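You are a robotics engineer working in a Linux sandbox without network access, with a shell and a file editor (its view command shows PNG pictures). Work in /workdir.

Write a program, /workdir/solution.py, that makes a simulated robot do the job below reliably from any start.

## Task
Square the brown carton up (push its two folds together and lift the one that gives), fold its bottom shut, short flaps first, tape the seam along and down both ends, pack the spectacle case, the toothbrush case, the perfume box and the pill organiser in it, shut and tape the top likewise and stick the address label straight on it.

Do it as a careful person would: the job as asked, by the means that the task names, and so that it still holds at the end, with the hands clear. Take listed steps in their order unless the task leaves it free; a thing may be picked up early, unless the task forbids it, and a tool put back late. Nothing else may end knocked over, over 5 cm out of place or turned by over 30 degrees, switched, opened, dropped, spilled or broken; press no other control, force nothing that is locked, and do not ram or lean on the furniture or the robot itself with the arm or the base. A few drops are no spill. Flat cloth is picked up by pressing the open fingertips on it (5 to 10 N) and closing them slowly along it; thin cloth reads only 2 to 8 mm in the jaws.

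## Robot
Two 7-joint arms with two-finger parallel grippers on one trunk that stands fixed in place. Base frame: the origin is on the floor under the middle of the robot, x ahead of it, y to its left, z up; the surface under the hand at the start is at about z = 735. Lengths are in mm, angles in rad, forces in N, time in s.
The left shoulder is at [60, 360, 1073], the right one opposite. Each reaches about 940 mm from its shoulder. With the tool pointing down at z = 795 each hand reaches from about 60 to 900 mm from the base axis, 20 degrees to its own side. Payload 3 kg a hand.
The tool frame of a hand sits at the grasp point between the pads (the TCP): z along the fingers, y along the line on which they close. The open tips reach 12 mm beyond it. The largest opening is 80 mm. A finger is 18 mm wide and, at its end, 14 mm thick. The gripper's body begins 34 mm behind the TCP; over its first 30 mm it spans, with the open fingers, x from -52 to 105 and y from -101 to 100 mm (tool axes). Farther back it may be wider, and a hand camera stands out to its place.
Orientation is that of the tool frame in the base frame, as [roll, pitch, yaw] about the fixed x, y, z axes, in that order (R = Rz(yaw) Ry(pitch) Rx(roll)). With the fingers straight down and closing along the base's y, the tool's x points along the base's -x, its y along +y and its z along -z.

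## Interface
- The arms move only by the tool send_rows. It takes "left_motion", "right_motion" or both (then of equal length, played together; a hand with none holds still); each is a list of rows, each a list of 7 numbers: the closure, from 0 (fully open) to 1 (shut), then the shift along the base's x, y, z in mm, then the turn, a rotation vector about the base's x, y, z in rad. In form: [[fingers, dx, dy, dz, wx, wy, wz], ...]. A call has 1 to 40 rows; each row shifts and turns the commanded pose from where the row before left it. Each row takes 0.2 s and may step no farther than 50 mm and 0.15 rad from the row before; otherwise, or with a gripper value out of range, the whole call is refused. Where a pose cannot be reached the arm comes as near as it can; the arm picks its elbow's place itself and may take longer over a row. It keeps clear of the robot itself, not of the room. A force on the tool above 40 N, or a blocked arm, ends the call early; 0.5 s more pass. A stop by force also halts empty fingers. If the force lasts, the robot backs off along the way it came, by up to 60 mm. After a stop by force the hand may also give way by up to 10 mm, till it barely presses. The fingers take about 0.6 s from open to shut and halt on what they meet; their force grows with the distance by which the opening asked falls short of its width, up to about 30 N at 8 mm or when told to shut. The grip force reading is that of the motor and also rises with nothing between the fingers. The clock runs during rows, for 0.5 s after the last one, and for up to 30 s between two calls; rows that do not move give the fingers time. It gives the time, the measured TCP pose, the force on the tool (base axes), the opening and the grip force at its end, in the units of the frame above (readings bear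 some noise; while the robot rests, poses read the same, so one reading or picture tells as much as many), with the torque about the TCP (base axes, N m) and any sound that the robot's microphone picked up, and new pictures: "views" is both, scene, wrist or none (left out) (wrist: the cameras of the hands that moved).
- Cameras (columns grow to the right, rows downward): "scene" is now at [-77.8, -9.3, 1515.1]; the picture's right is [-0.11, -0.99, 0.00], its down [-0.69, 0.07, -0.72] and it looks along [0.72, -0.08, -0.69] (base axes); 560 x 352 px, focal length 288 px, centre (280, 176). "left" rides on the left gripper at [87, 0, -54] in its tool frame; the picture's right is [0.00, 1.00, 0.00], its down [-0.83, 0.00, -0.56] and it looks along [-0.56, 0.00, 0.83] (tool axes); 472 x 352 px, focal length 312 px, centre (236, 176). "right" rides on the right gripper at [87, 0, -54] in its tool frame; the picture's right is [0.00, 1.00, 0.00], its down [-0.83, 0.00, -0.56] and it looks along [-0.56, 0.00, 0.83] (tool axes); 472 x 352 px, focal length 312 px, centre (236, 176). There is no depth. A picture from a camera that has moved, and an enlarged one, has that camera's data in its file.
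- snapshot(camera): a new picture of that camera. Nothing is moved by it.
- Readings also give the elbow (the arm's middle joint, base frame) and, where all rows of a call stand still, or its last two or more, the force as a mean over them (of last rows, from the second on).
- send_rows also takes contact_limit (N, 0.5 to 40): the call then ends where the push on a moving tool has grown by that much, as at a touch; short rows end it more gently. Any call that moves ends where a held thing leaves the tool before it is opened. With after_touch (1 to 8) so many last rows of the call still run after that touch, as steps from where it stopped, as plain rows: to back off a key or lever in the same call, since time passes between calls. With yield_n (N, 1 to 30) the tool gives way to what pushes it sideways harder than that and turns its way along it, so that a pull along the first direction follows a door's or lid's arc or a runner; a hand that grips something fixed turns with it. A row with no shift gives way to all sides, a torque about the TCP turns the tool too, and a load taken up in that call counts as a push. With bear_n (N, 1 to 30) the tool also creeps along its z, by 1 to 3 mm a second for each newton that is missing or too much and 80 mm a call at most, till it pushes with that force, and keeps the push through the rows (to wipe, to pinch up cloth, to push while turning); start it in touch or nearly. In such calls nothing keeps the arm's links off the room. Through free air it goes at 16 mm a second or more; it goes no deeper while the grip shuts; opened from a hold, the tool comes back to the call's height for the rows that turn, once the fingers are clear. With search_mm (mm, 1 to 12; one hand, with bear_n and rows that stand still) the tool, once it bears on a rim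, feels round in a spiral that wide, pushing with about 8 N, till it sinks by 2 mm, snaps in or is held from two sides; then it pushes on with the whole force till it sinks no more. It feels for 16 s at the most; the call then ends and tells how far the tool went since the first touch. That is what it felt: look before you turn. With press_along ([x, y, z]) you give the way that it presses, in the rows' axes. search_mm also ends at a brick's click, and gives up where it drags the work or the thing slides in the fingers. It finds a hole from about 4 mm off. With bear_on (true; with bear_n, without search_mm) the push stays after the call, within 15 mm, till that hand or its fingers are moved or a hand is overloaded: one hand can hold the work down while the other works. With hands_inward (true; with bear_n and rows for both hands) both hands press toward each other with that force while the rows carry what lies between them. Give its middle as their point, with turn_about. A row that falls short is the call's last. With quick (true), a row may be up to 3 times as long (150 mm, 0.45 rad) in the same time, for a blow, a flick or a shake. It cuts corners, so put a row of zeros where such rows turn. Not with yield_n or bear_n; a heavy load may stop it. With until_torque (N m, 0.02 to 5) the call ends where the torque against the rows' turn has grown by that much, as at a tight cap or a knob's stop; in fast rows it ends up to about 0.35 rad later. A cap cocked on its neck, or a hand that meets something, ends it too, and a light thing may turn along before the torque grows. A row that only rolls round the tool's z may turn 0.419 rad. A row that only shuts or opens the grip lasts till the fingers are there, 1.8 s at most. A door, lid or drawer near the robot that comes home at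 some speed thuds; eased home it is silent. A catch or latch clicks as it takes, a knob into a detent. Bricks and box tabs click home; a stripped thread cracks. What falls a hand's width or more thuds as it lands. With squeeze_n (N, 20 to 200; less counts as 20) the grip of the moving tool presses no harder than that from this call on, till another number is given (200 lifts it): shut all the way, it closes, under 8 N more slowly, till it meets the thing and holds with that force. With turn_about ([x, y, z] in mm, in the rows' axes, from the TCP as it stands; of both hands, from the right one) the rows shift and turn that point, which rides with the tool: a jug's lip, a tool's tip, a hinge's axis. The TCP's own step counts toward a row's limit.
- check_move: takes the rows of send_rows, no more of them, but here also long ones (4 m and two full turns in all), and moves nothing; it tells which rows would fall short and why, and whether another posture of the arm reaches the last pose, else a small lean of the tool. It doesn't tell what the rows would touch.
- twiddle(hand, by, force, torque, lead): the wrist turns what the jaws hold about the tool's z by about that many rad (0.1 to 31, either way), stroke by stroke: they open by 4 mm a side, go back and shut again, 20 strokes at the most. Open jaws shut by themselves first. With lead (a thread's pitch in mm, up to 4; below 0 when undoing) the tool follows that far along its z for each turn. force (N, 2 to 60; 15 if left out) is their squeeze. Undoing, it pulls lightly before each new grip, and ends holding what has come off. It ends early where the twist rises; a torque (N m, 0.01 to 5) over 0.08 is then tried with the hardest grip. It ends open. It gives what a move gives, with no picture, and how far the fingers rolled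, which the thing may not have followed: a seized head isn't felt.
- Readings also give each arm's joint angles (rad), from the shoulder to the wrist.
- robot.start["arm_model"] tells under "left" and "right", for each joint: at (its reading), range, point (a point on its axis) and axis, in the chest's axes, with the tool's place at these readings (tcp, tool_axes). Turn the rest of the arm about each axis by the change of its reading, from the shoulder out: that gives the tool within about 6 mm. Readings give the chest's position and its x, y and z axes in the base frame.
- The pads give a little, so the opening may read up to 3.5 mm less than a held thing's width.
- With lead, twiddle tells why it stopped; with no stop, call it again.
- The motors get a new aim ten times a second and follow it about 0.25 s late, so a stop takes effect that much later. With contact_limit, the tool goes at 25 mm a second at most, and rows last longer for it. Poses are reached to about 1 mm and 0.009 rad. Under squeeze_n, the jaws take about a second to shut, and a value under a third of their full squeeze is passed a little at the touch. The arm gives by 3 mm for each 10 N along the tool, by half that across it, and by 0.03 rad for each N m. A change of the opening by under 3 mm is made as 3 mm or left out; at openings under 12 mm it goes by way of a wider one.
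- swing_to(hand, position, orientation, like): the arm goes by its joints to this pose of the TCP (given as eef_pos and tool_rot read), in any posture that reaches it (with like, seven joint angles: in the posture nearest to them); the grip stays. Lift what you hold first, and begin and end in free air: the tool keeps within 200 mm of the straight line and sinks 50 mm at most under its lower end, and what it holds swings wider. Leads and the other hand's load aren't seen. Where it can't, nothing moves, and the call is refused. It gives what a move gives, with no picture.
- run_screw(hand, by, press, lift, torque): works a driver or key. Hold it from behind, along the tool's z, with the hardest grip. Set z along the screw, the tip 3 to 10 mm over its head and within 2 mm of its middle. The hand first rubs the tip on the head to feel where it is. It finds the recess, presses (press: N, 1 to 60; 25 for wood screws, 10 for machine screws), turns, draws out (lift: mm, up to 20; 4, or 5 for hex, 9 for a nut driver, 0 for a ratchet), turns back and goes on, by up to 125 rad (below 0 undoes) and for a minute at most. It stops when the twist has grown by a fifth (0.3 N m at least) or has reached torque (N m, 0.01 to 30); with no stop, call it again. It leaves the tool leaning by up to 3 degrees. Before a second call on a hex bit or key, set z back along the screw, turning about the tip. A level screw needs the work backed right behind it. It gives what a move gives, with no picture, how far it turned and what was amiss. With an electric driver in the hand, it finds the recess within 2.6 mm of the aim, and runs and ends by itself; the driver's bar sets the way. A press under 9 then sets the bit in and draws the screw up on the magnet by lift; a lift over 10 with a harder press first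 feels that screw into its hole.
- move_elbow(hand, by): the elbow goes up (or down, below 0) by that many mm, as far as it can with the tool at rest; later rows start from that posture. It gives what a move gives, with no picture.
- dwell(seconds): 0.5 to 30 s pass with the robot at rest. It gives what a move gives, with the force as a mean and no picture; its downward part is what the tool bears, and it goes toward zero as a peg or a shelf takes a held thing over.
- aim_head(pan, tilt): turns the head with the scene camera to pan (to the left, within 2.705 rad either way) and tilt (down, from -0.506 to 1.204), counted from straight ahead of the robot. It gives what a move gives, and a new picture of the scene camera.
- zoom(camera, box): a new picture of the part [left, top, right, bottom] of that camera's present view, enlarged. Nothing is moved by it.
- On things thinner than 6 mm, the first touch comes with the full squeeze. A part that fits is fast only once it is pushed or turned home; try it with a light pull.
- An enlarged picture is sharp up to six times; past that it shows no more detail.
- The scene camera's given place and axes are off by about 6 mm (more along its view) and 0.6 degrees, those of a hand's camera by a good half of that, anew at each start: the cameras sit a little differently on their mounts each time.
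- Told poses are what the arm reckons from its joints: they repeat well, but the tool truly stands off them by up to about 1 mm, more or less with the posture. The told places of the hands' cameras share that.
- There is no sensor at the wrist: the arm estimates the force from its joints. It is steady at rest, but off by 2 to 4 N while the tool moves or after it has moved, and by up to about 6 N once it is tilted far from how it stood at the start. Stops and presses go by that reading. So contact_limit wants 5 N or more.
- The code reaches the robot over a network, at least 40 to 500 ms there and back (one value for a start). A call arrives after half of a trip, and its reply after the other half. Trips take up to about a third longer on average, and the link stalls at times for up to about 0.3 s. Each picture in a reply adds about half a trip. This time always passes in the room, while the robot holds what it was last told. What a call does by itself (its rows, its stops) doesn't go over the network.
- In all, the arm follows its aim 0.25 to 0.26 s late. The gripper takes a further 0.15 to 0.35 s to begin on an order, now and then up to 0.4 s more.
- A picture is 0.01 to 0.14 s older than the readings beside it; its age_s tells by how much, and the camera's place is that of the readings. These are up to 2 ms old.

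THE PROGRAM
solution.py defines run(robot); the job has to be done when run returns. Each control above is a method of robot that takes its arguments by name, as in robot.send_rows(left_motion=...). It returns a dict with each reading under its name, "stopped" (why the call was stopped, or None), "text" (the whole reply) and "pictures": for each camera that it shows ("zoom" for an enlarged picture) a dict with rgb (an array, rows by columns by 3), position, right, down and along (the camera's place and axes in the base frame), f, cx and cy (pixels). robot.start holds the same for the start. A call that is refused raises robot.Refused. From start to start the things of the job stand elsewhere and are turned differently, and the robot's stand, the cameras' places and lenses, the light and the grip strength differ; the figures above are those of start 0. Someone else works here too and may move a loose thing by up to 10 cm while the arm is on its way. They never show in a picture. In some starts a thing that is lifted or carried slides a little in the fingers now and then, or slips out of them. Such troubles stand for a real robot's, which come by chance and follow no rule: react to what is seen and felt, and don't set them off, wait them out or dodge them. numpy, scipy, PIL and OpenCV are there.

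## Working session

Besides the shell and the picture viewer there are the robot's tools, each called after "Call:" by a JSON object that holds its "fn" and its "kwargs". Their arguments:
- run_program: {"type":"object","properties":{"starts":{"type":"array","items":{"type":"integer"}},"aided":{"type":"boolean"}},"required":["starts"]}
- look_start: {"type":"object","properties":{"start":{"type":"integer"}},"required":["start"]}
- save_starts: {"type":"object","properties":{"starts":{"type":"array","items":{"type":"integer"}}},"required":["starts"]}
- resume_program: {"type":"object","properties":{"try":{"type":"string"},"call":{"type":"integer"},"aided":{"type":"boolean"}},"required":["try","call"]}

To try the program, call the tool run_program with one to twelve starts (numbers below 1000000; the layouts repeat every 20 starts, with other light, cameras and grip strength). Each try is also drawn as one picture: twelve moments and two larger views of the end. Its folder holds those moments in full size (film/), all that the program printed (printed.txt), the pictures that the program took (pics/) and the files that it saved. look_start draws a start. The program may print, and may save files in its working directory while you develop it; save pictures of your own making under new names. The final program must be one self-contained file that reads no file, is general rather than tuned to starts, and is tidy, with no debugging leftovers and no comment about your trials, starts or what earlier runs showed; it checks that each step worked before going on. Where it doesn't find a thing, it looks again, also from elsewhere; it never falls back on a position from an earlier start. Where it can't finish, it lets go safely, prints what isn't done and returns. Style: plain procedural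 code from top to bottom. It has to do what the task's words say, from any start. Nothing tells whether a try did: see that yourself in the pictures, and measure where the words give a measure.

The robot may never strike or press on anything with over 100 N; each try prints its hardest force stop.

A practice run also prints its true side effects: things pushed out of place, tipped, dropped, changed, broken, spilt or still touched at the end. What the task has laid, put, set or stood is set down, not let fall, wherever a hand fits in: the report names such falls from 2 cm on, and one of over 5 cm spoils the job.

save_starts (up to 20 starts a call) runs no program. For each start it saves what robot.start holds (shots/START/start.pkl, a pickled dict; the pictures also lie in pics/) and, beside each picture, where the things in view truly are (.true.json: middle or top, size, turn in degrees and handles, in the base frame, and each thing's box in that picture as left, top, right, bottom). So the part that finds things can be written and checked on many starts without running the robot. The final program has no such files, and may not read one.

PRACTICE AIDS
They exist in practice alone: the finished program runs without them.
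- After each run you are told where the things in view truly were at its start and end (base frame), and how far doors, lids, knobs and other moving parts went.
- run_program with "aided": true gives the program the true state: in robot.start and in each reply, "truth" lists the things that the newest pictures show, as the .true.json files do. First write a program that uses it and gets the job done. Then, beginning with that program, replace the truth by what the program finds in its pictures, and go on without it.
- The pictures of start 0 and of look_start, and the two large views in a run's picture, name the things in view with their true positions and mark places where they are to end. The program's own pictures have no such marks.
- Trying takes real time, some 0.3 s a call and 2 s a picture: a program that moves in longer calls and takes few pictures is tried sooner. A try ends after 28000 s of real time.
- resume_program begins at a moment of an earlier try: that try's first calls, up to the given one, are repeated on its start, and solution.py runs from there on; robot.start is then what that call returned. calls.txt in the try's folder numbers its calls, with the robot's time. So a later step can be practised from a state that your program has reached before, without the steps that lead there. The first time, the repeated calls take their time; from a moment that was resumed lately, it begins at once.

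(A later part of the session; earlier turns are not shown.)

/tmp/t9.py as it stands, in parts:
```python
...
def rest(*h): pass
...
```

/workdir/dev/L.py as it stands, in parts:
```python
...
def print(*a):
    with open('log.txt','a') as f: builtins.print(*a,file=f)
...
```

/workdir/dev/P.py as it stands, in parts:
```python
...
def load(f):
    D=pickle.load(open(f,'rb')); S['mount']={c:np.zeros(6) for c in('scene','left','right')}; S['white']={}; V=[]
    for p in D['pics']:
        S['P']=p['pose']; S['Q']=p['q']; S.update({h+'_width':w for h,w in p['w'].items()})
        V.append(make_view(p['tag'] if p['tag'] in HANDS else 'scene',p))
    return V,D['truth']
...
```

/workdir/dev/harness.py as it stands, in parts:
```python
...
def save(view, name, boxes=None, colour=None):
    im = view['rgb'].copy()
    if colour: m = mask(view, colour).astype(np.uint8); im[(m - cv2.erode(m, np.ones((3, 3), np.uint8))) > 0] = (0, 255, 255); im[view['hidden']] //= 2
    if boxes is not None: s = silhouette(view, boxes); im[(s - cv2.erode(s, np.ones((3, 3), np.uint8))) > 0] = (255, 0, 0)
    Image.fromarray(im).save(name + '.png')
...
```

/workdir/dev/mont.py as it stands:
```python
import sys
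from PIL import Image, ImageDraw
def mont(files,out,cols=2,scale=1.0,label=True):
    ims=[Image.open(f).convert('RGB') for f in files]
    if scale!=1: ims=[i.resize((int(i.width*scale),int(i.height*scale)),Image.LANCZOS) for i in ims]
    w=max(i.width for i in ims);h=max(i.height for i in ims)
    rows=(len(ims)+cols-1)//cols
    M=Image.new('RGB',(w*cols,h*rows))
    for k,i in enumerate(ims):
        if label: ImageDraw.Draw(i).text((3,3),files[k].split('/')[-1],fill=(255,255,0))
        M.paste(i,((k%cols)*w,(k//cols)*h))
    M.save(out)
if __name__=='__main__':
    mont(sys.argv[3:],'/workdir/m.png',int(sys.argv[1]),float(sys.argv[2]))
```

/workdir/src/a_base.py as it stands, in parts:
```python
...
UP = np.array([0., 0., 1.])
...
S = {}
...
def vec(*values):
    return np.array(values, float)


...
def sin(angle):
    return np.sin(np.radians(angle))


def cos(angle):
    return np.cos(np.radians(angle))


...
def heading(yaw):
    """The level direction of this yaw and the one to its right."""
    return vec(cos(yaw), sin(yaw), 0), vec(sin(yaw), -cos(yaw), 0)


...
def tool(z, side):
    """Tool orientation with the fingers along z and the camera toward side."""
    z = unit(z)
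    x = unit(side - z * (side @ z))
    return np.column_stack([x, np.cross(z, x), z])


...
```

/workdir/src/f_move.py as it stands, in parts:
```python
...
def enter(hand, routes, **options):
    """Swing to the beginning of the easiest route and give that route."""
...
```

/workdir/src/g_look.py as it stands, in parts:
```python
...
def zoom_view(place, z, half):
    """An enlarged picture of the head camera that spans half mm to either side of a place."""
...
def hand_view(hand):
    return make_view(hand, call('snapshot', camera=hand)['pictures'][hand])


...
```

```bash
cd /workdir && cat src/g_look.py src/z_run.py dev/harness.py dev/build.py
```

```text
# ---------------------------------------------------------------- finding things

def head_view():
    S['head'] = make_view('scene', call('snapshot', camera='scene')['pictures']['scene'])
    return S['head']


def zoom_view(place, z, half):
    """An enlarged picture of the head camera that spans half mm to either side of a place."""
    pixel, depth = project(S['head'], vec(place[0], place[1], z))
    whole = vec(*S['head']['rgb'].shape[1::-1]) / 2
    size = whole * min(half * S['head']['f'] / depth / whole[0], 1)
    middle = np.clip(pixel, size, 2 * whole - size)
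    box = np.r_[middle - size, middle + size].astype(int).tolist()
    return make_view('scene', call('zoom', camera='scene', box=box)['pictures']['zoom'])


def hand_view(hand):
    return make_view(hand, call('snapshot', camera=hand)['pictures'][hand])


def views_round(hand, place, stations):
    """A hand's pictures of a place, taken from above at these (bearing toward its own side, height)."""
    outs = [heading(bearing if hand == 'left' else -bearing)[0] for bearing, _ in stations]
    route = [(vec(place[0], place[1], z) + 200 * out, tool(-UP, out), 0.) for out, (_, z) in zip(outs, stations)]
    views = []
    for waypoint in enter(hand, [route]):
        go(hand, waypoint)
        views.append(hand_view(hand))
    rest(hand)
    if hand not in S['white']:
        set_white(views)
    return views


def table_edges(view):
    """The table's near, right and left edge, where its top stands out most from the floor."""
    def rise(profile):
        return np.nan_to_num(profile[6:] - profile[:-6])

    x, y = np.arange(440., 1040, 4), np.arange(-980., 720, 4)
    points = np.stack([*np.meshgrid(x, y, indexing='ij'), np.full((len(x), len(y)), TABLE)], -1)
    grey = sample(view['rgb'].min(2), project(view, points)[0])
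    near = x[3 + rise(np.percentile(grey[:72, 95:295], 70, axis=1)).argmax()]
    steps, y = rise(np.percentile(grey[(x > near + 10) & (x < near + 300)], 70, axis=0)), y[3:-3]
    fitting = np.abs(y - y[:, None] - TABLE_LENGTH) < 50
    right, left = np.unravel_index(((steps[:, None] - steps) * fitting).argmax(), fitting.shape)
    return near, y[right], y[left]


def looks(name):
    """How a thing looks: its model, colour, height, area in a picture and the yaws to try."""
    if name in ITEMS:
        (length, width, height), rounding = ITEMS[name]
        return (lambda x, y, yaw: brick(x, y, yaw, (length - rounding, width - rounding, height)),
                name, TABLE + height / 2, .7 * length * (width + height), (0, 60, 120))
    return {'flat carton': (flat_carton, 'carton', TABLE + 8, 72000, (0,)),
            'tape gun': (gun, 'gun', TABLE + GUN_HEIGHT, 17000, (-90, 30, 150)),
            'label': (label, 'label', TABLE + LABEL_HEIGHT, 4500, (0,))}[name]


def sightings(name, hands):
    """Ever wider looks for a thing, as (views, places where it may be)."""
    _, colour, z, area, _ = looks(name)
    half = 140 + .7 * area ** .5
    if name in S['place']:
        yield [zoom_view(S['place'][name], z, half)] + [hand_view(hand) for hand in hands], [S['place'][name]]
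    rest(*hands or HANDS)
    for spot in patches(head_view(), colour, z, area):
        yield [zoom_view(spot, z, half)], []
    for hand in hands or HANDS:
        for y in (0, 330 if hand == 'left' else -330):
            yield views_round(hand, (760, y), [(180, 1100)]), []


def note(name, place):
    S['place'][name] = place
    if name in ITEMS:
        S['boxes'][name] = brick(*place, ITEMS[name][0])
    else:
        S['boxes'][name] = {'flat carton': flat_carton, 'tape gun': gun, 'label': feeder}[name](*place)
    return place


def locate(name, *hands):
    """Find a thing on the table with the head camera and those of these hands, and note where it is."""
    model, colour, z, area, yaws = looks(name)
    for views, starts in sightings(name, hands):
        starts += [(*spot[:2], yaw) for spot in patches(views[0], colour, z, area) for yaw in yaws]
        fits = [fit(model, guess, (50, 50, 30), colour, views) for guess in search(model, starts, colour, views)[:2]]
        place, match = max(fits, key=lambda result: result[1], default=(None, 0))
        if match > .5:
            return note(name, place)
    raise RuntimeError('the %s is not to be seen' % name)


def measure_carton(flaps, *hands):
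    """Measure the standing carton, whose upper flaps should stand at these angles. Gives its place and their angles."""
    def model(*values):
        return carton(*values, upright=S['upright'])

    guess, z = S['place']['carton'], TABLE + RIM[S['upright']] - 40
    for wide in (False, True):
        views = [zoom_view(guess, z, 450 if wide else 300)] + [hand_view(hand) for hand in hands]
        starts = [(*spot[:2], yaw) for spot in patches(views[0], 'carton', z, 60000) for yaw in range(0, 180, 45)] if wide else [guess]
        start = search(model, [(*place, *flaps, 0) for place in starts + [guess] * wide], 'carton', views)[0]
        values, match = fit(model, start, (30, 30, 15, 12, 12, 12, 12, 4), 'carton', views, (14, 8, 4, 4))
        if match > .55:
            if not 0 <= values[2] < 180:
                values = np.r_[values[:2], values[2] % 180, np.roll(values[3:7], 2), values[7]]
            S['place']['carton'], S['boxes']['carton'] = values[:3], model(*values)
            return values[:3], values[3:7]
    raise RuntimeError('the carton does not stand as it should')


def things(*but):
    """The boxes of all known things but these."""
    return [box for name, boxes in S['boxes'].items() if name not in but for box in boxes]


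def roomiest(wish, xs, ys, gap):
    """The place, shifted from wish by one of the xs and ys, that best keeps gap(shift) at 15 mm or more."""
    shifts = [vec(x, y, 0) for x in xs for y in ys]
    return wish + max(shifts, key=lambda by: min(gap(by), 15) - .06 * np.linalg.norm(by))


# ---------------------------------------------------------------- the job

def begin(robot):
    S.update(robot.start, robot=robot, place={}, boxes={}, white={}, held=(), upright=False,
             mount={camera: np.zeros(6) for camera in ('scene',) + HANDS}, closure=dict.fromkeys(HANDS, 0.))
    S['aim'] = {hand: pose(hand) for hand in HANDS}


STEPS = [('find the things', survey), ('square the carton up', square_up), ('tuck', tuck_short_flaps), ('fold the bottom shut', fold),
 ('tape', tape), ('tails', tails), ('turn', turn_over), ('spread', spread)] + [(n, lambda n=n: pack(n)) for n in ITEMS] + [('fold', fold), ('tape', tape), ('tails', tails)]

# ---- dev harness
import pickle, base64, builtins, traceback, time
from PIL import Image
np.set_printoptions(precision=1, suppress=True, linewidth=200)
TR = {}; N = [0]
def log(*a):
    with open('log.txt', 'a') as f: builtins.print('[%d]' % N[0], *a, file=f)
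_call = call
def extra():
    return ' | '.join(l for l in S['text'].split('\n') if not any(l.startswith(k) for k in('time_s','left_','right_','chest','head pan','pictures','stops so')) and 'joints allow' not in l).replace('the force on the tool changed by as much as was asked','touch').replace("; the commanded pose now lies on the row's line, as far along as the tool got",'')[:170]
def call(name, **k):
    N[0] += 1
    r = _call(name, **k); t = r.get('truth')
    if t:
        t = t['things'] if isinstance(t, dict) else t
        TR.update({x['name']: x for x in t}); S['seen'] = [x['name'] for x in t]
    if name in ('send_rows', 'swing_to') and (r.get('stopped') or 'reach' in r['text'] or 'thud' in r['text'] or 'crack' in r['text']): log('  ', name, extra())
    return r
def show(tag=''):
    log(tag, *['%s p%s F%s w%s g%s' % (h[0], np.array(S[h+'_eef_pos']), np.array(S[h+'_contact_force']), S[h+'_width'], S[h+'_grasp_force']) for h in HANDS], extra())
def true_place(name):
    try:
        if name in ITEMS: t = TR[name]; return vec(*t['centre'][:2], t['yaw'])
        if name == 'tape gun': t = TR['red tape gun']; return vec(*t['handles'][0][:2], t['yaw'])
        if name == 'label': t = TR['address label']; return vec(*t['centre'][:2], t['yaw'] + 90)
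        c = TR['brown carton']
        if name == 'flat carton': return vec(*(vec(*c['centre'][:2]) + 85 * heading(c['yaw'])[0][:2]), c['yaw'] + 90)
        return vec(*(vec(*c['centre']) - (1 if c['centre'][2] < 830 else -1) * 86.75 * np.cross(UP, heading(c['yaw'])[0]))[:2], c['yaw'])
    except KeyError: return None
def err(name, p):
    t = true_place(name)
    return '' if t is None else 'err %s' % vec(*(p - t)[:2], wrap(p[2] - t[2]))
def true_flaps():
    k = 't' if S['upright'] else 'b'
    return ' '.join(n.split()[2][:2] + '=%g' % t['now'] for n, t in sorted(TR.items()) if 'now' in t and n in S.get('seen', ()) and n.split()[3][0] == k)
def save(view, name, boxes=None, colour=None):
    im = view['rgb'].copy()
    if colour: m = mask(view, colour).astype(np.uint8); im[(m - cv2.erode(m, np.ones((3, 3), np.uint8))) > 0] = (0, 255, 255); im[view['hidden']] //= 2
    if boxes is not None: s = silhouette(view, boxes); im[(s - cv2.erode(s, np.ones((3, 3), np.uint8))) > 0] = (255, 0, 0)
    Image.fromarray(im).save(name + '.png')
_fit = fit
def fit(model, guess, spread, colour, views, *a):
    v, m = _fit(model, guess, spread, colour, views, *a); S['fit'] = (v, m)
    S.setdefault('fits', []).append(round(float(m), 2))
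    for i, view in enumerate(views[:3]): save(view, 'f%03d_%d' % (N[0], i), model(*v), colour)
    if len(a) > 1 or len(guess) > 3 or len(views) > 1: pickle.dump(dict(views=[{k: x for k, x in w.items() if k not in COLOURS} for w in views], S=state(), TR=dict(TR), guess=guess), open('f%03d.pkl' % N[0], 'wb'))
    return v, m
_locate = locate
def locate(name, *hands):
    S['fits'] = []; p = _locate(name, *hands); log(name, hands or '', p, err(name, p), S['fits']); return p
_measure = measure_carton
def measure_carton(flaps, *hands):
    S['fits'] = []
    try: return _measure(flaps, *hands)
    finally: v = S['fit'][0]; log('carton', v, err('carton', v[:3]), S['fits'], true_flaps())
_hub = hub
def hub():
    h = _hub(); t = TR.get('red tape gun'); o = ''
    if t and 'red tape gun' in S['seen']:
        p, R = pose('right'); G = GUN_GRASP[1] @ R.T; H = G @ (vec(*t['handles'][0]) - p); D = G @ (vec(*t['centre']) - t['handles'][0]); o = 'true tcp %s dir %s' % (-H, D)
    b = S.get('hub', h); log('hub', h.sum(), '%.3f' % ((h ^ b).sum() / max((h | b).sum(), 1)), o, 'grip', S['right_grasp_force'], 'F', S['right_contact_force']); return h
_plan = plan
def plan(hand, routes, *a, **k):
    r = _plan(hand, routes, *a, **k)
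    if r[0] > 8: log('   plan', hand, '%.1f' % r[0], r[1])
    return r
def state():
    return {k: ({a: b for a, b in v.items() if a in ('position', 'axes', 'f', 'cx', 'cy', 'camera')} | {'rgb': v['rgb'].shape} if k == 'head' else v) for k, v in S.items() if k not in ('robot', 'pictures', 'truth', 'text', 'fit', 'fits')}
def mark(tag):
    pickle.dump((state(), N[0]), open('state_%s.pkl' % tag, 'wb')); log('== mark', tag, 't=%d' % S['time_s'])
def restore(robot):
    begin(robot)
    if RESUME:
        s, N[0] = pickle.loads(base64.b64decode(RESUME)); S.update(s); S['head']['rgb'] = np.zeros(S['head']['rgb'], np.uint8); S['text'] = ''
def run(robot):
    restore(robot)
    try:
        for i, step in list(enumerate(STEPS))[FIRST:LAST]:
            log('##', step[0]); do(step) if 'do' in globals() else step[1](); mark(i + 1)
        if 'extra_step' in globals(): extra_step()
    except Exception as e: log('FAILED',repr(e),[(f.name,f.lineno) for f in traceback.extract_tb(e.__traceback__)][1:]); show()
"""build.py [final] | [run folder prefix or -] [state tag] [first] [last] [extra files]"""
import sys,glob,base64,pickle
src=''.join(open(f).read() for f in sorted(glob.glob('/workdir/src/?_*.py'))); a=sys.argv[1:]
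if a[0]!='final':
    res=None
    if a[0]!='-':
        d=sorted(glob.glob('/workdir/runs/%s*'%a[0]))[0]; b=open('%s/state_%s.pkl'%(d,a[1]),'rb').read(); res=base64.b64encode(b).decode(); print('resume',d.split('/')[-1],'call',pickle.loads(b)[1])
    src+='\nRESUME=%r\nFIRST,LAST=%s,%s\n'%(res,a[2],a[3])+open('/workdir/dev/harness.py').read()+''.join(open(f).read() for f in a[4:])
compile(src,'solution.py','exec'); open('/workdir/solution.py','w').write(src)
```

```bash
cd /workdir && cat src/h_steps.py
```

```text
# ---------------------------------------------------------------- loose things

def survey():
    """Find the table and the things on it, and measure on the flat carton how the cameras sit on their mounts."""
    for hand in HANDS:
        swing_straight(hand, REST)
    S['head'] = make_view('scene', call('aim_head', pan=0, tilt=.72)['pictures']['scene'])
    S['table'] = table_edges(S['head'])
    set_white([S['head']])
    flat = locate('flat carton')
    views = [view for hand in HANDS for view in views_round(hand, flat, ((80, 1060), (140, 1130), (195, 1080)))]
    views.append(zoom_view(flat, TABLE, 330))
    flat, match = fit(flat_carton, flat, (50, 50, 20), 'carton', views, (25, 14, 8, 4, 4), ('scene',) + HANDS)
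    if match < .7:
        S['mount'] = {camera: np.zeros(6) for camera in S['mount']}
        raise RuntimeError('the pictures of the flat carton disagree')
    note('flat carton', flat)
    S['table'] = table_edges(S['head'])
    for name in (*ITEMS, 'tape gun', 'label'):
        locate(name)


def moved(name, before, after):
    """Whether two places of a thing differ by more than the hands allow for."""
    return np.linalg.norm((after - before)[:2]) > 2.5 or abs(wrap(after[2] - before[2])) > (3 if name in ITEMS else 1.5)


def approach(name, routes_to):
    """Bring the hands to the beginning of routes to a thing, till it is seen from there to lie where they expect it."""
    for _ in range(6):
        before = S['place'][name]
        routes = {hand: enter(hand, choices) for hand, choices in routes_to(before).items()}
        there = {hand: joints(hand) for hand in routes}
        if not moved(name, before, locate(name, *routes)) and all(np.allclose(joints(hand), q, atol=.02) for hand, q in there.items()):
            return routes
    raise RuntimeError('the %s does not keep still' % name)


def reach(routes, step=5):
    """Move where nothing should be in the way."""
    if move(routes, step, contact_limit=9):
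        raise RuntimeError('something is in the way of the fingers')


def grasps(name, place, hand):
    """Ways down to an item's long sides: the plain ones where they have room and are in reach, or else the next best."""
    (_, width, height), _ = ITEMS[name]
    along, across = heading(place[2])
    away = unit((place - SHOULDER[hand]) * vec(1, 1, 0))
    ways = []
    for (spare, aside), lean, side in product(((24, 0), (14, 0), (24, 5), (24, -5)),
                                              (0 * UP, .18 * across, -.18 * across, .19 * away, .37 * away), (along, -along)):
        grasp = tip_at(vec(place[0], place[1], TABLE + height - 13) + across * aside, lean - UP, side, 1 - (width + spare) / 80)
        merit = min(room(hand_balls(*grasp), things(name)), 4) - (24 - spare + abs(aside)) / 20 - 6 * np.linalg.norm(lean)
        if (postures(hand, *raised(grasp, 225 * UP)[:2])[:, 3] > .75).any():
            ways.append((merit, [raised(grasp, 120 * UP), grasp]))
    return [way for merit, way in ways if merit > max(merit for merit, _ in ways) - .2]


def take(name):
    """Lift an item a little with the hand on its side of the table. Gives that hand and its pose at the grasp."""
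    (_, width, height), _ = ITEMS[name]
    hand = HANDS[int(S['place'][name][1] < np.mean(S['table'][1:]))]
    grasp = approach(name, lambda place: {hand: grasps(name, place, hand)})[hand][1]
    go(hand, raised(grasp, 45 * UP))
    reach({hand: [grasp]})
    grip(hand, 1., squeeze_n=20)
    S['held'] = (hand,)
    shift(hand, 55 * UP, step=12)
    if S[hand + '_width'] < min(width, height) - 6:
        raise RuntimeError('the fingers missed the ' + name)
    del S['boxes'][name]
    return hand, grasp[:2]


def set_down(hand, there):
    """Lower what a hand holds till it touches or is there, let it go and go up again."""
    above = S['aim'][hand]
    go(hand, raised(there, 25 * UP), step=25)
    go(hand, raised(there, -3 * UP), step=3, contact_limit=6)
    S['held'] = ()
    grip(hand, 1 - (S[hand + '_width'] + 10) / 80, squeeze_n=200)
    go(hand, above, step=25)


def clear_away(name, needed):
    """Put an item aside if it lies within the balls that are needed."""
    def gap(by):
        corners = S['boxes'][name][0] + by
        inside = min((corners.min(0)[:2] - (near, right)).min(), left - corners[:, 1].max())
        return min(room(needed, S['boxes'][name], -by), room(specks(S['boxes'][name]), things(name), by) - 8, inside + 5)

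    near, right, left = S['table']
    for _ in range(3):
        if room(needed, S['boxes'][name]) > 3:
            return
        goal = roomiest(S['place'][name], range(-100, 61, 10), range(-120, 121, 10), gap)
        hand, grasp = take(name)
        by = (goal - S['place'][name]) * vec(1, 1, 0)
        shift(hand, by, step=25)
        set_down(hand, raised(grasp, by))
        note(name, goal)
        shift(hand, 65 * UP)
        locate(name, hand)
        rest(hand)
    raise RuntimeError('there is no room for the ' + name)


# ---------------------------------------------------------------- the carton

def holding_plan(place):
    """The cost of taping the carton at a place, and the left arm's posture beside the way of the right one."""
    poses = dense([way for _, ways in taping_routes(place, S['upright']) for way in ways])[::2]
    taping, q, _ = plan('right', [poses], like=TAPING_POSTURE)
    if q is None:
        return np.inf, None
    arm = [np.c_[arm_balls('right', q), ARM_RADII] for q in track('right', q, poses)[:, 0]]
    holding, q, _ = plan('left', [[hold(place, S['upright'], True, 0)]], np.vstack(arm + [hand_balls(*p)[[6, 18, 22]] for p in poses]))
    return taping + holding, q


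def closing_site():
    """Where both arms can shut and tape the carton, clear of the feeder, the tape gun, the wall and the table's edge."""
    near, right, _ = S['table']
    upright = S['upright']
    least = near + (70 if upright else 90)
    x = max(least, 685, 0 if upright else min(near + 115, 710))
    wish = vec(x, np.clip(max(S['place']['tape gun'][1] + 290, right + 605), np.interp(x, [700, 730], [-95, -25]), -20), 126)
    parts = closing_routes(wish, upright, SPREAD if upright else TUCKED).values()
    routes = [[way for part in parts for way in part.get(hand, ())] for hand in HANDS] + [[hold(wish, upright, True, 0)]]
    if not upright:
        routes += [turning_route(hand, wish, wish)[:4] for hand in HANDS]
    balls = np.vstack([swept(route) for route in routes] + [footprint(wish)])
    boxes = [*S['boxes']['label'], *S['boxes']['tape gun']]
    site = roomiest(wish, np.arange(0, max(least - x, -40) - 1, -10), range(-40, 31, 10), lambda by: room(balls, boxes, by))
    return min((site + vec(0, 0, spin) for spin in (0, -3, 3)), key=lambda place: holding_plan(place + vec(5, -5, 0))[0])


def footprint(place):
    """Balls round the table's part in which the standing carton turns."""
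    return np.array([(place[0] + 140 * cos(a), place[1] + 140 * sin(a), TABLE + 12, 12) for a in range(0, 360, 8)])


def slide_flat(goal):
    """Slide the flat carton under the right hand's open fingertips."""
    def routes_to(flat):
        press = tip_at(vec(flat[0], flat[1], TABLE + 25), -UP, heading(flat[2] + 180)[0], 0.)
        route = [raised(press, 150 * UP), press]
        return {'right': [route, other_way(route)]}

    go('right', approach('flat carton', routes_to)['right'][1])
    shift('right', -25 * UP, step=2, contact_limit=7)
    bear_down('right', 8)
    shift('right', (goal - S['place']['flat carton']) * vec(1, 1, 0), step=4, bear_n=8)
    shift('right', 150 * UP)
    rest('right')


def make_room(site):
    """Slide the flat carton and shift the items till the hands have room to square it up and stand it at site."""
    def hands(flat, stages):
        return np.vstack([swept([way for _, routes in squaring_routes(flat, site)[stages] for way in routes[hand]]) for hand in HANDS])

    for _ in range(5):
        goal = flat = locate('flat carton')
        at_folds, fixed = hands(flat, slice(6)), [*S['boxes']['label'], *S['boxes']['tape gun']]
        if room(at_folds, fixed) < 2:
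            xs = np.arange(0, np.clip(S['table'][0] + 70 - flat[0], -70, -1), -10)
            goal = roomiest(flat, xs, range(-50, 51, 10), lambda by: room(at_folds, fixed, by))
        slide = (goal != flat).any()
        needed = [hands(goal, slice(None)), footprint(site)] + [specks(flat_carton(*goal)) + vec(0, 0, 0, 8)] * int(slide)
        for name in ITEMS:
            clear_away(name, np.vstack(needed))
        if not slide:
            return
        slide_flat(goal)
    raise RuntimeError('there is no room at the folds')


def square_up():
    """Push the folds together, open the carton and stand it on its top flaps."""
    def routes_to(flat):
        return {hand: [[way for _, routes in squaring_routes(flat, site) for way in routes[hand]]] for hand in HANDS}

    site = vec(*closing_site()[:2], 64)
    make_room(site)
    approach('flat carton', routes_to)
    for i, (step, routes) in enumerate(squaring_routes(S['place']['flat carton'], site)):
        move(routes, step)
        if i == 5:
            if S['left_contact_force'][1] - S['right_contact_force'][1] < 2:
                raise RuntimeError('the carton did not open')
            S['held'] = HANDS
    S['held'] = ()
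    del S['boxes']['flat carton']
    S['place']['carton'], S['boxes']['carton'] = site, carton(*site)
    rest()
    measure_carton(OPEN)


def tuck_short_flaps():
    place, _ = measure_carton(OPEN)
    routes = min(({hand: tucking_route(hand, place, side) for hand in HANDS} for side in (1, -1)),
                 key=lambda routes: sum(plan(hand, [route])[0] for hand, route in routes.items()))
    for hand, route in routes.items():
        enter(hand, [route])
    move(routes, 20)
    rest()
    measure_carton(TUCKED)


def drag(goal, flaps):
    """Drag the carton to goal by a flap that stands up."""
    for _ in range(4):
        place, angles = measure_carton(flaps)
        if np.linalg.norm((goal - place)[:2]) < 10 and abs(wrap(goal[2] - place[2])) < 3:
            return place, angles
        routes = dragging_routes(place, goal, S['upright'], (1, 3) if S['upright'] else (0, 2))
        hand = min(HANDS, key=lambda hand: plan(hand, routes)[0])
        route = enter(hand, routes)
        go(hand, route[1], step=20)
        grip(hand, 1.)
        go(hand, *route[2:-2], step=15, angle=.08)
        grip(hand, .4)
        go(hand, route[-1])
        S['place']['carton'] = goal
        S['boxes']['carton'] = carton(*goal, *flaps, upright=S['upright'])
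        rest(hand)
    raise RuntimeError('the carton does not follow the hand')


def fold():
    """Shut the upper flaps, the short ones first, and leave the left hand holding them down."""
    upright = S['upright']
    place, flaps = drag(closing_site(), SPREAD if upright else TUCKED)
    parts = closing_routes(place, upright, flaps)
    for hand in HANDS:
        enter(hand, [[way for part in parts.values() for way in part.get(hand, ())]])
    move(parts['shorts'], 10)
    move(parts['hold shorts'], 6)
    move(parts['reach long'], 20)
    if not 1.5 < grip('left', 1.) < 8:
        raise RuntimeError('the fingers missed the long flap')
    for name, step in (('first long', 6), ('cross over', 30), ('second long', 8)):
        move(parts[name], step)
    grip('left', .75)
    for name, step in (('let go', 10), ('press', 6), ('reach seam', 20), ('take over', 4), ('shift', 30), ('press again', 3)):
        move(parts[name], step)
    shift('left', 20 * UP)
    shift('left', heading(place[2])[0] * 80 + 100 * UP)
    hold_seam(measure_carton(SHUT)[0])
    shift('right', 130 * UP)
    rest('right')
    if measure_carton(SHUT)[1].min() < 78:
        raise RuntimeError('the flaps are not shut')


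def hold_seam(place):
    """Hold the flaps down with the left hand, in a posture that will leave the right arm room to tape."""
    def at(beside, height):
        return hold(place, S['upright'], beside, height)

    u, w = heading(place[2])
    above = raised(at(False, 120), u * 60 + w * 40)
    q = holding_plan(place)[1]
    if q is None:
        raise RuntimeError('the carton stands out of reach')
    swing('left', track('left', q, dense([at(True, 0), at(True, 35), at(False, 35), at(False, 0), above]))[-1, 0])
    go('left', at(False, 30), at(False, 4), step=20)
    bear_down('left', 18)


# ---------------------------------------------------------------- taping

def at_gun(place, height, closure):
    frame = turn(UP, place[2])
    return vec(place[0], place[1], TABLE + GUN_HEIGHT + height) + frame @ GUN_GRASP[0], frame @ GUN_GRASP[1], closure


def hub():
    """The pixels that the red hub of the tape roll fills in the right hand's picture."""
    red = mask(hand_view('right'), 'hub')[:240].astype(np.uint8)
    outlines = cv2.findContours(cv2.morphologyEx(red, cv2.MORPH_OPEN, np.ones((7, 7), np.uint8)), cv2.RETR_EXTERNAL, cv2.CHAIN_APPROX_SIMPLE)[0]
    filled = np.zeros_like(red)
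    if outlines:
        cv2.fillConvexPoly(filled, cv2.convexHull(max(outlines, key=cv2.contourArea)), 1)
    return filled > 0


def gun_slipped():
    now = hub()
    return (now ^ S['hub']).sum() > .1 * (now | S['hub']).sum()


def take_gun():
    route = approach('tape gun', lambda place: {'right': [[at_gun(place, height, .45) for height in (170, 0)]]})['right']
    go('right', raised(route[1], 50 * UP))
    reach({'right': route[1:]})
    if not 16 < grip('right', 1.) < 28:
        raise RuntimeError('the fingers missed the tape gun')
    S['hub'], S['held'] = hub(), ('right',)
    shift('right', 10 * UP, step=3)
    shift('right', 290 * UP, step=25)


def put_gun_back():
    """Lay the tape gun where it was; the table levels it if it has tipped in the fingers."""
    home = S['place']['tape gun']
    enter('right', [[at_gun(home, height, 1.) for height in (300, 0)]])
    go('right', at_gun(home, 130 if gun_slipped() else 20, 1.), step=25)
    go('right', at_gun(home, -3, 1.), step=3, contact_limit=14)
    S['held'] = ()
    grip('right', .4)
    shift('right', 170 * UP)
    locate('tape gun', 'right')
    rest('right')


def tape():
    """Roll the tape gun over the seam and both ends while the left hand keeps the flaps down."""
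    upright, place = S['upright'], S['place']['carton']
    stages = taping_routes(place, upright)
    take_gun()
    enter('right', [[way for _, ways in stages for way in ways]], like=TAPING_POSTURE)
    gun_slipped()
    for i, (step, ways) in enumerate(stages):
        if i == 6:
            shift('left', 35 * UP, step=15)
            go('left', hold(place, upright, True, 35), hold(place, upright, True, 3), step=25)
            bear_down('left', 18)
        go('right', *ways, step=step, angle=.06)
        if i in (5, 8, 9): gun_slipped()
    shift('left', 60 * UP + 40 * heading(place[2])[1])
    put_gun_back()
    rest('left')
    if measure_carton(SHUT)[1].min() < 78:
        raise RuntimeError('the tape does not hold the flaps')


def tails():
    """How far the tape reaches down each end wall."""
    u, w, at = carton_axes(S['place']['carton'], S['upright'])
    out = []
    for hand, end in zip(HANDS, (1, -1)):
        enter(hand, [[(at(220 * end, 0, 170), tool(-UP, u * end), 0.)]])
        view = hand_view(hand)
        rest(hand)
        b, h = np.meshgrid(np.arange(-70., 71), np.arange(5., -100, -1))
        points = at(end * (HALF_LONG + CARD), 0, 0) + b[..., None] * w + h[..., None] * UP
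        out.append(sample(view['rgb'], project(view, points)[0]))
    Image.fromarray(np.nan_to_num(np.hstack(out)).astype(np.uint8)).save('tails%d.png' % S['upright'])


# ---------------------------------------------------------------- packing

def packing_site():
    """Where the carton can be turned over and spread open within the left arm's reach, and leaves room above the items."""
    def gap(by):
        return min(room(hands, boxes, by) + 8, room(body, palms, by), 4 * (752 - np.linalg.norm((wish + by - SHOULDER['left'])[:2])))

    near, right, left = S['table']
    wish = vec(max(675, near + 55), min((left + right) / 2 + 110, -10), 59)
    routes = [route for hand in HANDS for route in (turning_route(hand, S['place']['carton'], wish)[-4:], spreading_route(hand, wish, True))]
    hands, body = np.vstack([swept(route) for route in routes]), specks(carton(*wish, *SPREAD, upright=True))
    boxes = things('carton')
    palms = boxes + [stand([block((-52, -107, 55), (52, 107, 200))], *S['place'][name])[0] for name in ITEMS if name in S['boxes']]
    return roomiest(wish, np.arange(0, max(near + 55 - wish[0], -30) - 1, -10), range(-70, 121, 10), gap)


def turn_over():
    """Turn the carton onto its taped bottom, between both hands."""
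    place, _ = measure_carton(SHUT)
    goal = packing_site()
    routes = {hand: turning_route(hand, place, goal) for hand in HANDS}
    for hand, route in routes.items():
        enter(hand, [route])
    for first, last, step, angle in ((1, 2, 20, .14), (2, 3, 4, .14), (3, 5, 8, .04), (5, -4, 45, .14), (-4, -3, 10, .14),
                                     (-3, -2, 3, .14), (-2, -1, 8, .14), (-1, None, 30, .14)):
        S['held'] = HANDS * (first in (3, 5, -4, -3))
        move({hand: route[first:last] for hand, route in routes.items()}, step, angle)
    S['upright'], S['place']['carton'] = True, goal
    S['boxes']['carton'] = carton(*goal, upright=True)
    rest()
    measure_carton(OPEN)


def spread():
    """Bend the long flaps outward, so that the hands can reach into the carton."""
    place, _ = measure_carton(OPEN)
    move({hand: enter(hand, [route, other_way(route)]) for hand in HANDS for route in [spreading_route(hand, place, True)]}, 12)
    S['boxes']['carton'] = carton(*place, *SPREAD, upright=True)
    rest()
    if measure_carton(SPREAD)[1][::2].max() > -50:
        raise RuntimeError('the long flaps do not stay out')


def drops(name, place):
    """Ways down into the carton for an item: the first two lie side by side, the others on top of them."""
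    index = list(ITEMS).index(name)
    lane, lean = (38, -42)[index % 2], (20, 12)[index // 2]
    depth = (42 + (HALF_WIDE - abs(lane)) * sin(lean)) / cos(lean)
    u, w, at = carton_axes(place, True)
    ends = [tip_at(at(0, lane, -depth) - 10 * side, w * np.sign(lane) * sin(lean) - UP * cos(lean), side, 1.) for side in (u, -u)]
    return [[raised(end, 200 * UP), end] for end in ends]


def pack(name):
    place, _ = measure_carton(SPREAD)
    hand, _ = take(name)
    shift(hand, 170 * UP)
    set_down(hand, enter(hand, drops(name, place))[1])
    rest(hand)
```

```bash
cd /workdir && cat /tmp/x1.py; cat dev/lg.sh; cat dev/last.sh; ls runs | tail -5; ls runs/077_start0 | head -30; ls shots | head -30; cat shots/0/pics/*scene*.true.json | head -150
```

```text
def extra_step():
    save(zoom_view((930, -130), 790, 110), 'board1'); save(zoom_view((1000, -130), 870, 260), 'board2'); save(zoom_view(S['place']['label'], 800, 110), 'feeder')
#!/bin/bash
for d in $(ls -d /workdir/runs/$(basename $(ls -d /workdir/runs/[0-9]* | tail -1) | cut -c1-3)*); do echo "=== $(basename $d)"; cut -c1-260 $d/log.txt | sed 's/ w0.0 g[12].\..//g; s/  */ /g; s/\[ /[/g' | grep -E "${1:-.}"; grep -A12 Traceback $d/printed.txt | tail -6; done
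#!/bin/bash
ls -dt /workdir/runs/* | head -1
073_start0
074_start0
075_start0
076_start0
077_start0
calls.txt
f193.pkl
f193_0.png
f208.pkl
f208_0.png
f209.pkl
f209_0.png
f218.pkl
f218_0.png
f219.pkl
f219_0.png
f223.pkl
f223_0.png
f223_1.png
f236.pkl
f236_0.png
f240.pkl
f240_0.png
f240_1.png
f253.pkl
f253_0.png
f257.pkl
f257_0.png
f257_1.png
f270.pkl
f270_0.png
f274.pkl
f274_0.png
f274_1.png
f287.pkl
0
1
10
11
12
13
14
15
16
17
18
19
2
3
4
5
6
7
8
9
{"time_s": 0.0, "things": [{"name": "brown carton", "centre": [703.0, -30.0, 737.0], "size": [240.0, 101.0, 4.0], "yaw": -99.0, "tilt": 0, "foot_top_z": [735.0, 738.0]}, {"name": "spectacle case", "centre": [616.0, 215.0, 752.0], "size": [145.0, 52.0, 34.0], "yaw": -89.0, "tilt": 0, "foot_top_z": [735.0, 769.0], "box": [169, 191, 214, 210]}, {"name": "brown carton inside", "top": [659.0, -24.0, 823.0], "size": [228.0, 158.0], "yaw": -99.0}, {"name": "toothbrush case", "centre": [669.0, -424.0, 748.0], "size": [185.0, 32.0, 26.0], "yaw": -88.0, "tilt": 0, "foot_top_z": [735.0, 761.0], "box": [341, 169, 391, 183]}, {"name": "perfume box", "centre": [706.0, 298.0, 753.0], "size": [85.0, 45.0, 36.0], "yaw": -166.0, "tilt": 0, "foot_top_z": [735.0, 771.0], "box": [163, 171, 180, 196]}, {"name": "pill organiser", "centre": [606.0, -430.0, 746.0], "size": [125.0, 34.0, 22.0], "yaw": 81.0, "tilt": 0, "foot_top_z": [735.0, 757.0], "box": [355, 183, 392, 194]}, {"name": "address label", "centre": [848.0, 165.0, 810.0], "size": [76.0, 114.0, 0.0], "yaw": -89.0, "tilt": 0, "foot_top_z": [809.0, 811.0], "box": [198, 135, 219, 155]}, {"name": "brown carton back bottom flap", "centre": [585.0, -184.0, 747.0], "handles": [[545.0, -218.0, 747.0]], "moves": "turns", "axis": [-0.15, -0.99, 0.0], "pivot": [627.0, -191.0, 747.0], "now": 0.0, "shut_open":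 [90.0, 0.0], "box": [274, 188, 343, 209]}, {"name": "brown carton back wall", "centre": [678.0, -198.0, 747.0], "moves": "turns", "axis": [-0.99, 0.15, 0.0], "pivot": [660.0, -317.0, 745.0], "now": 178.0, "shut_open": [90.0, 0.0], "box": [274, 169, 341, 191]}, {"name": "brown carton back top flap", "centre": [770.0, -212.0, 747.0], "handles": [[805.0, -218.0, 747.0]], "moves": "turns", "axis": [0.15, 0.99, 0.0], "pivot": [728.0, -206.0, 747.0], "now": 0.0, "shut_open": [90.0, 0.0], "box": [276, 155, 337, 171]}, {"name": "brown carton front bottom flap", "centre": [610.0, -16.0, 737.0], "handles": [[582.0, 27.0, 737.0]], "moves": "turns", "axis": [0.15, 0.99, 0.0], "pivot": [653.0, -23.0, 737.0], "now": 0.0, "shut_open": [90.0, 0.0], "box": [225, 190, 292, 210]}, {"name": "brown carton left bottom flap", "centre": [619.0, 18.0, 744.0], "handles": [[581.0, -4.0, 745.0]], "moves": "turns", "axis": [-0.15, -0.99, 0.03], "pivot": [662.0, 11.0, 744.0], "now": 0.0, "shut_open": [90.0, 0.0], "box": [225, 187, 273, 206]}, {"name": "label feeder", "centre": [874.0, 165.0, 772.0], "size": [120.0, 118.0, 75.0], "yaw": -89.0, "tilt": 0, "foot_top_z": [735.0, 810.0], "box": [193, 132, 227, 164]}, {"name": "brown carton left wall", "centre": [708.0, 4.0, 744.0], "moves": "turns", "axis": [-0.99, 0.15, 0.0], "pivot": [696.0, -80.0, 745.0], "now": 2.0, "shut_open": [90.0, 0.0], "box": [228, 170, 275, 188]}, {"name": "brown carton front top flap", "centre": [796.0, -44.0, 737.0], "handles": [[830.0, -50.0, 737.0]], "moves": "turns", "axis": [-0.15, -0.99, 0.0], "pivot": [753.0, -38.0, 737.0], "now": 0.0, "shut_open": [90.0, 0.0]}, {"name": "brown carton left top flap", "centre": [797.0, -9.0, 744.0], "handles": [[832.0, -14.0, 744.0]], "moves": "turns", "axis": [0.15, 0.99, -0.03], "pivot":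 [755.0, -3.0, 744.0], "now": 0.0, "shut_open": [90.0, 0.0], "box": [233, 156, 276, 170]}]}
```

View /workdir/start0/pics/000_scene.png

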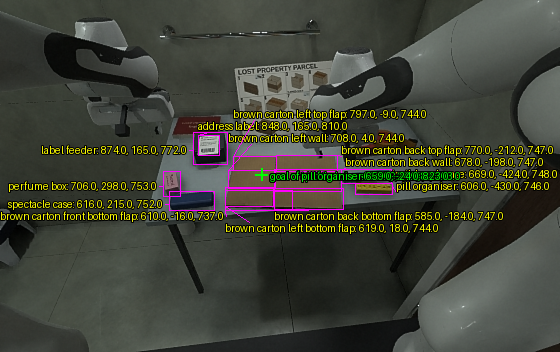

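```bash
cd /workdir && cat > /tmp/x1.py <<'E'
def extra_step():
    for i,(y,z) in enumerate(((0,900),(-120,900),(-240,900),(0,800),(-120,800),(-240,800))):
        save(zoom_view((1000, y), z, 110), 'board%d'%i)
    save(zoom_view((1000, -130), 870, 260), 'boardall'); save(zoom_view(S['place']['label'], 800, 110), 'feeder')
    p=S['place']['label']; u,w=heading(p[2])
    for i,(back,z,pitch) in enumerate(((150,900,35),(120,850,20))):
        enter('left',[[ (vec(p[0],p[1],z)-u*back, tool(u*cos(pitch)-UP*sin(pitch), UP),0.) ]])
        save(hand_view('left'),'near%d'%i)
    rest()
E
python3 dev/build.py - - 0 1 /tmp/x1.py
```

```text
(no output)
```

Call:
{"fn": "run_program", "kwargs": {"starts": [0], "aided": true}}

```text
start 0: the program ran to its end; ended at 55 s after 54 calls; force stops 0; side effects: none; picture: runs/078_start0/film.png
truly, at the start (base frame, mm): brown carton middle [703.0, -30.0, 737.0], turned -99.0 degrees; spectacle case middle [616.0, 215.0, 752.0], turned -89.0 degrees; brown carton inside top [659.0, -24.0, 823.0], turned -99.0 degrees; toothbrush case middle [669.0, -424.0, 748.0], turned -88.0 degrees; perfume box middle [706.0, 298.0, 753.0], turned -166.0 degrees; pill organiser middle [606.0, -430.0, 746.0], turned 81.0 degrees; address label middle [848.0, 165.0, 810.0], turned -89.0 degrees; brown carton back bottom flap middle [585.0, -184.0, 747.0], turned to 0.0 degrees (shut 90.0, open 0.0); brown carton back wall middle [678.0, -198.0, 747.0], turned to 178.0 degrees (shut 90.0, open 0.0); brown carton back top flap middle [770.0, -212.0, 747.0], turned to 0.0 degrees (shut 90.0, open 0.0); brown carton front bottom flap middle [610.0, -16.0, 737.0], turned to 0.0 degrees (shut 90.0, open 0.0); brown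 carton left bottom flap middle [619.0, 18.0, 744.0], turned to 0.0 degrees (shut 90.0, open 0.0); label feeder middle [874.0, 165.0, 772.0], turned -89.0 degrees; brown carton left wall middle [708.0, 4.0, 744.0], turned to 2.0 degrees (shut 90.0, open 0.0); brown carton front top flap middle [796.0, -44.0, 737.0], turned to 0.0 degrees (shut 90.0, open 0.0); brown carton left top flap middle [797.0, -9.0, 744.0], turned to 0.0 degrees (shut 90.0, open 0.0)
truly, at the end (base frame, mm): brown carton middle [703.0, -30.0, 737.0], turned -99.0 degrees; spectacle case middle [616.0, 215.0, 752.0], turned -89.0 degrees; brown carton inside top [659.0, -24.0, 823.0], turned -99.0 degrees; toothbrush case middle [669.0, -424.0, 748.0], turned -88.0 degrees; perfume box middle [706.0, 298.0, 753.0], turned -166.0 degrees; pill organiser middle [606.0, -430.0, 746.0], turned 81.0 degrees; address label middle [848.0, 165.0, 810.0], turned -89.0 degrees
truly, parts that move: brown carton back bottom flap turns from 90 (shut) to 0 (open) degrees: 0 at the start, 0 to 0 on the way, 0 at the end; brown carton back wall turns from 90 (shut) to 0 (open) degrees: 178 at the start, 178 to 178 on the way, 178 at the end; brown carton back top flap turns from 90 (shut) to 0 (open) degrees: 0 at the start, 0 to 0 on the way, 0 at the end; brown carton front bottom flap turns from 90 (shut) to 0 (open) degrees: 0 at the start, 0 to 0 on the way, 0 at the end; brown carton left bottom flap turns from 90 (shut) to 0 (open) degrees: 0 at the start, 0 to 0 on the way, 0 at the end; brown carton left wall turns from 90 (shut) to 0 (open) degrees: 2 at the start, 2 to 2 on the way, 2 at the end; brown carton front top flap turns from 90 (shut) to 0 (open) degrees: 0 at the start, 0 to 0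 on the way, 0 at the end; brown carton left top flap turns from 90 (shut) to 0 (open) degrees: 0 at the start, 0 to 0 on the way, 0 at the end
```

```bash
cd /workdir && dev/lg.sh | tail -5; d=runs/078_start0; python3 dev/mont.py 3 1 $d/board[0-5].png $d/boardall.png $d/feeder.png $d/near1.png
```

```text
[33] toothbrush case [669.1 -424.9 91.2] err [0.1 -0.9 -0.8] [1.0, 1.0]
[35] pill organiser [605.3 -432.5 81.1] err [-0.7 -2.5 0.1] [0.98, 0.98]
[37] tape gun [798.8 -430.7 -79.8] err [0.8 -1.7 0.2] [0.78, 0.17]
[39] label [846.7 164.6 1.1] err [-1.3 -0.4 0.1] [1.0]
[39] == mark 1 t=33
```

View /workdir/m.png

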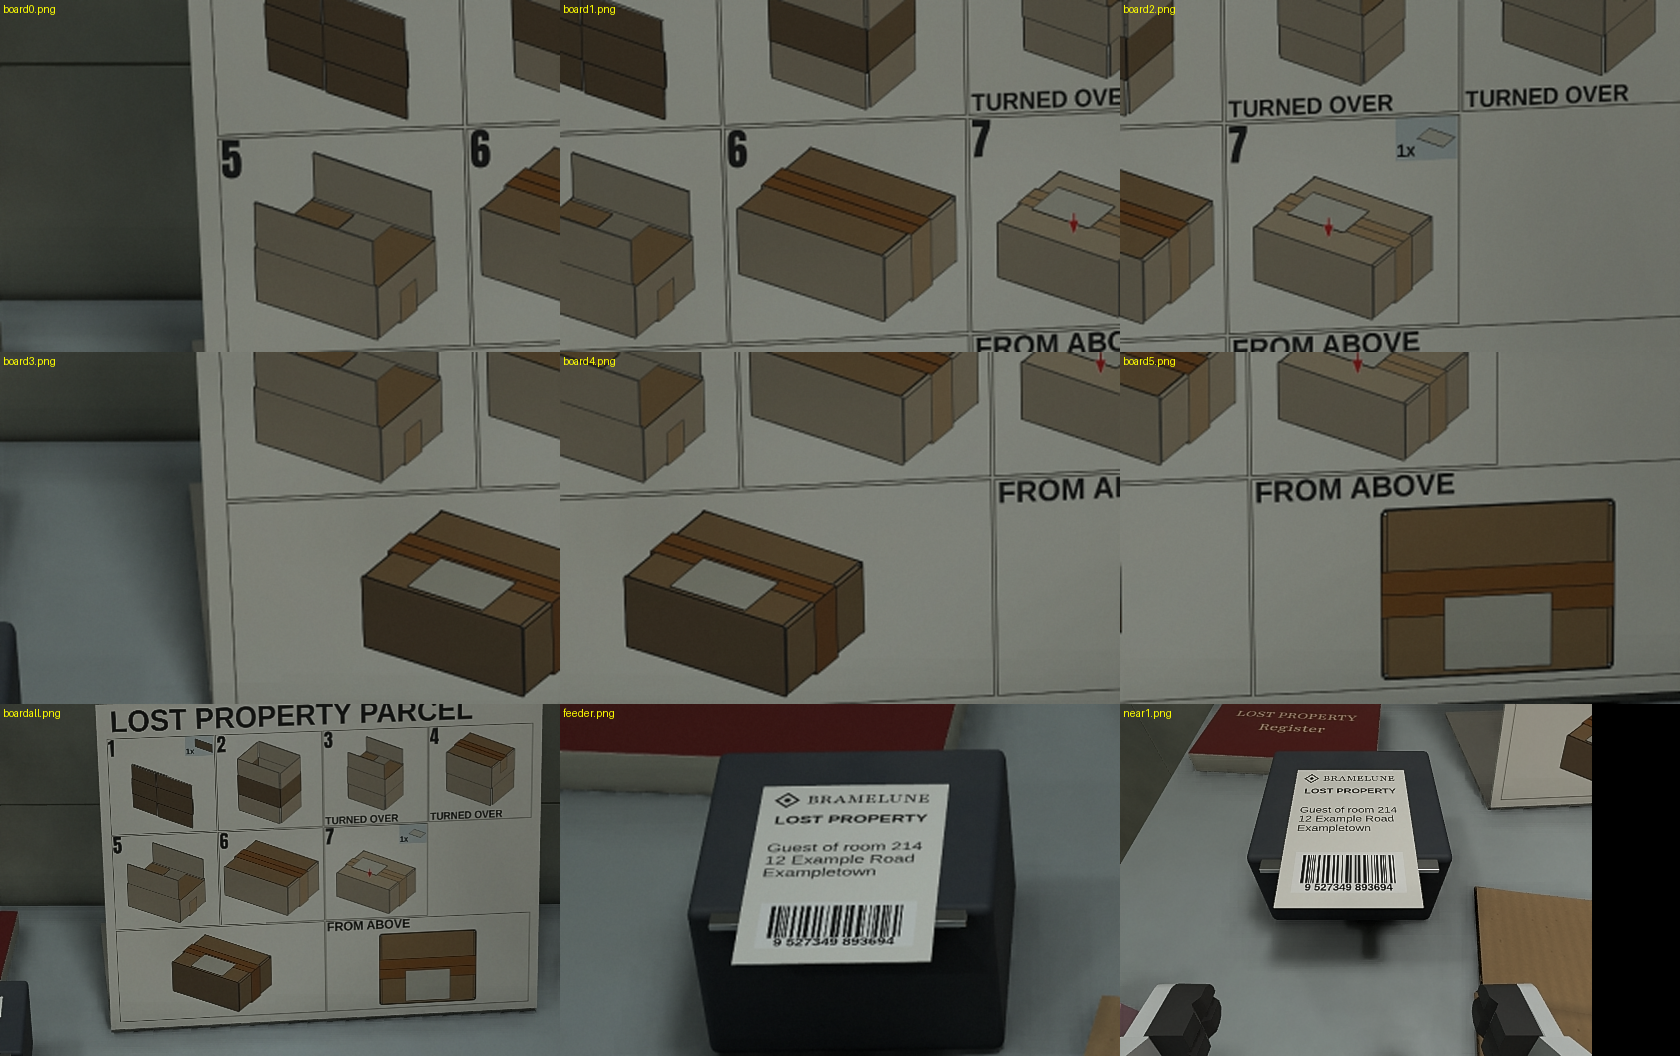

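```bash
cd /workdir && python3 - <<'E'
import json,glob
for s in range(20):
    t={x['name']:x for f in glob.glob('shots/%d/pics/*.true.json'%s) for x in json.load(open(f))['things']}
    print(s,*[(n[:7],t[n]['centre'][:2],t[n]['yaw']) for n in('address label','label feeder','red tape gun','brown carton') if n in t])
E
python3 dev/build.py 077 13 13 15
```

```text
0 ('address', [848.0, 165.0], -89.0) ('label f', [874.0, 165.0], -89.0) ('brown c', [703.0, -30.0], -99.0)
1 ('address', [872.0, 321.0], -108.0) ('label f', [897.0, 314.0], -108.0) ('red tap', [830.0, -394.0], -89.0) ('brown c', [689.0, 52.0], -82.0)
2 ('address', [898.0, 250.0], -89.0) ('label f', [924.0, 250.0], -89.0) ('brown c', [698.0, 14.0], -77.0)
3 ('address', [837.0, 313.0], -90.0) ('label f', [863.0, 313.0], -90.0) ('brown c', [737.0, 53.0], -90.0)
4 ('address', [882.0, 314.0], -84.0) ('brown c', [705.0, 61.0], -91.0)
5 ('address', [820.0, 357.0], -109.0) ('brown c', [659.0, 58.0], -89.0)
6 ('address', [888.0, 249.0], -80.0)
7 ('address', [837.0, 213.0], -90.0) ('label f', [863.0, 213.0], -90.0) ('brown c', [737.0, -47.0], -90.0)
8 ('address', [908.0, 299.0], -73.0) ('brown c', [750.0, -22.0], -89.0)
9 ('address', [837.0, 313.0], -90.0) ('red tap', [846.0, -396.0], -80.0) ('brown c', [737.0, 53.0], -90.0)
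10 ('address', [901.0, 306.0], -96.0) ('label f', [927.0, 304.0], -96.0) ('brown c', [691.0, -17.0], -85.0)
11 ('address', [870.0, 265.0], -78.0) ('red tap', [817.0, -394.0], -89.0) ('brown c', [681.0, 51.0], -87.0)
12 ('address', [808.0, 271.0], -99.0) ('label f', [834.0, 267.0], -99.0) ('brown c', [739.0, 56.0], -95.0)
13 ('address', [837.0, 113.0], -90.0) ('label f', [863.0, 113.0], -90.0) ('brown c', [737.0, -147.0], -90.0)
14 ('address', [814.0, 200.0], -93.0) ('label f', [840.0, 199.0], -93.0) ('brown c', [713.0, -28.0], -93.0)
15 ('address', [947.0, 223.0], -72.0)
16 ('address', [837.0, 313.0], -90.0) ('label f', [863.0, 313.0], -90.0) ('red tap', [846.0, -396.0], -80.0) ('brown c', [737.0, 53.0], -90.0)
17 ('address', [886.0, 332.0], -92.0) ('label f', [912.0, 331.0], -92.0) ('brown c', [671.0, 37.0], -75.0)
18 ('address', [840.0, 323.0], -104.0) ('label f', [865.0, 317.0], -104.0) ('brown c', [684.0, 21.0], -76.0)
19 ('address', [878.0, 208.0], -106.0)
resume 077_start0 call 324
```

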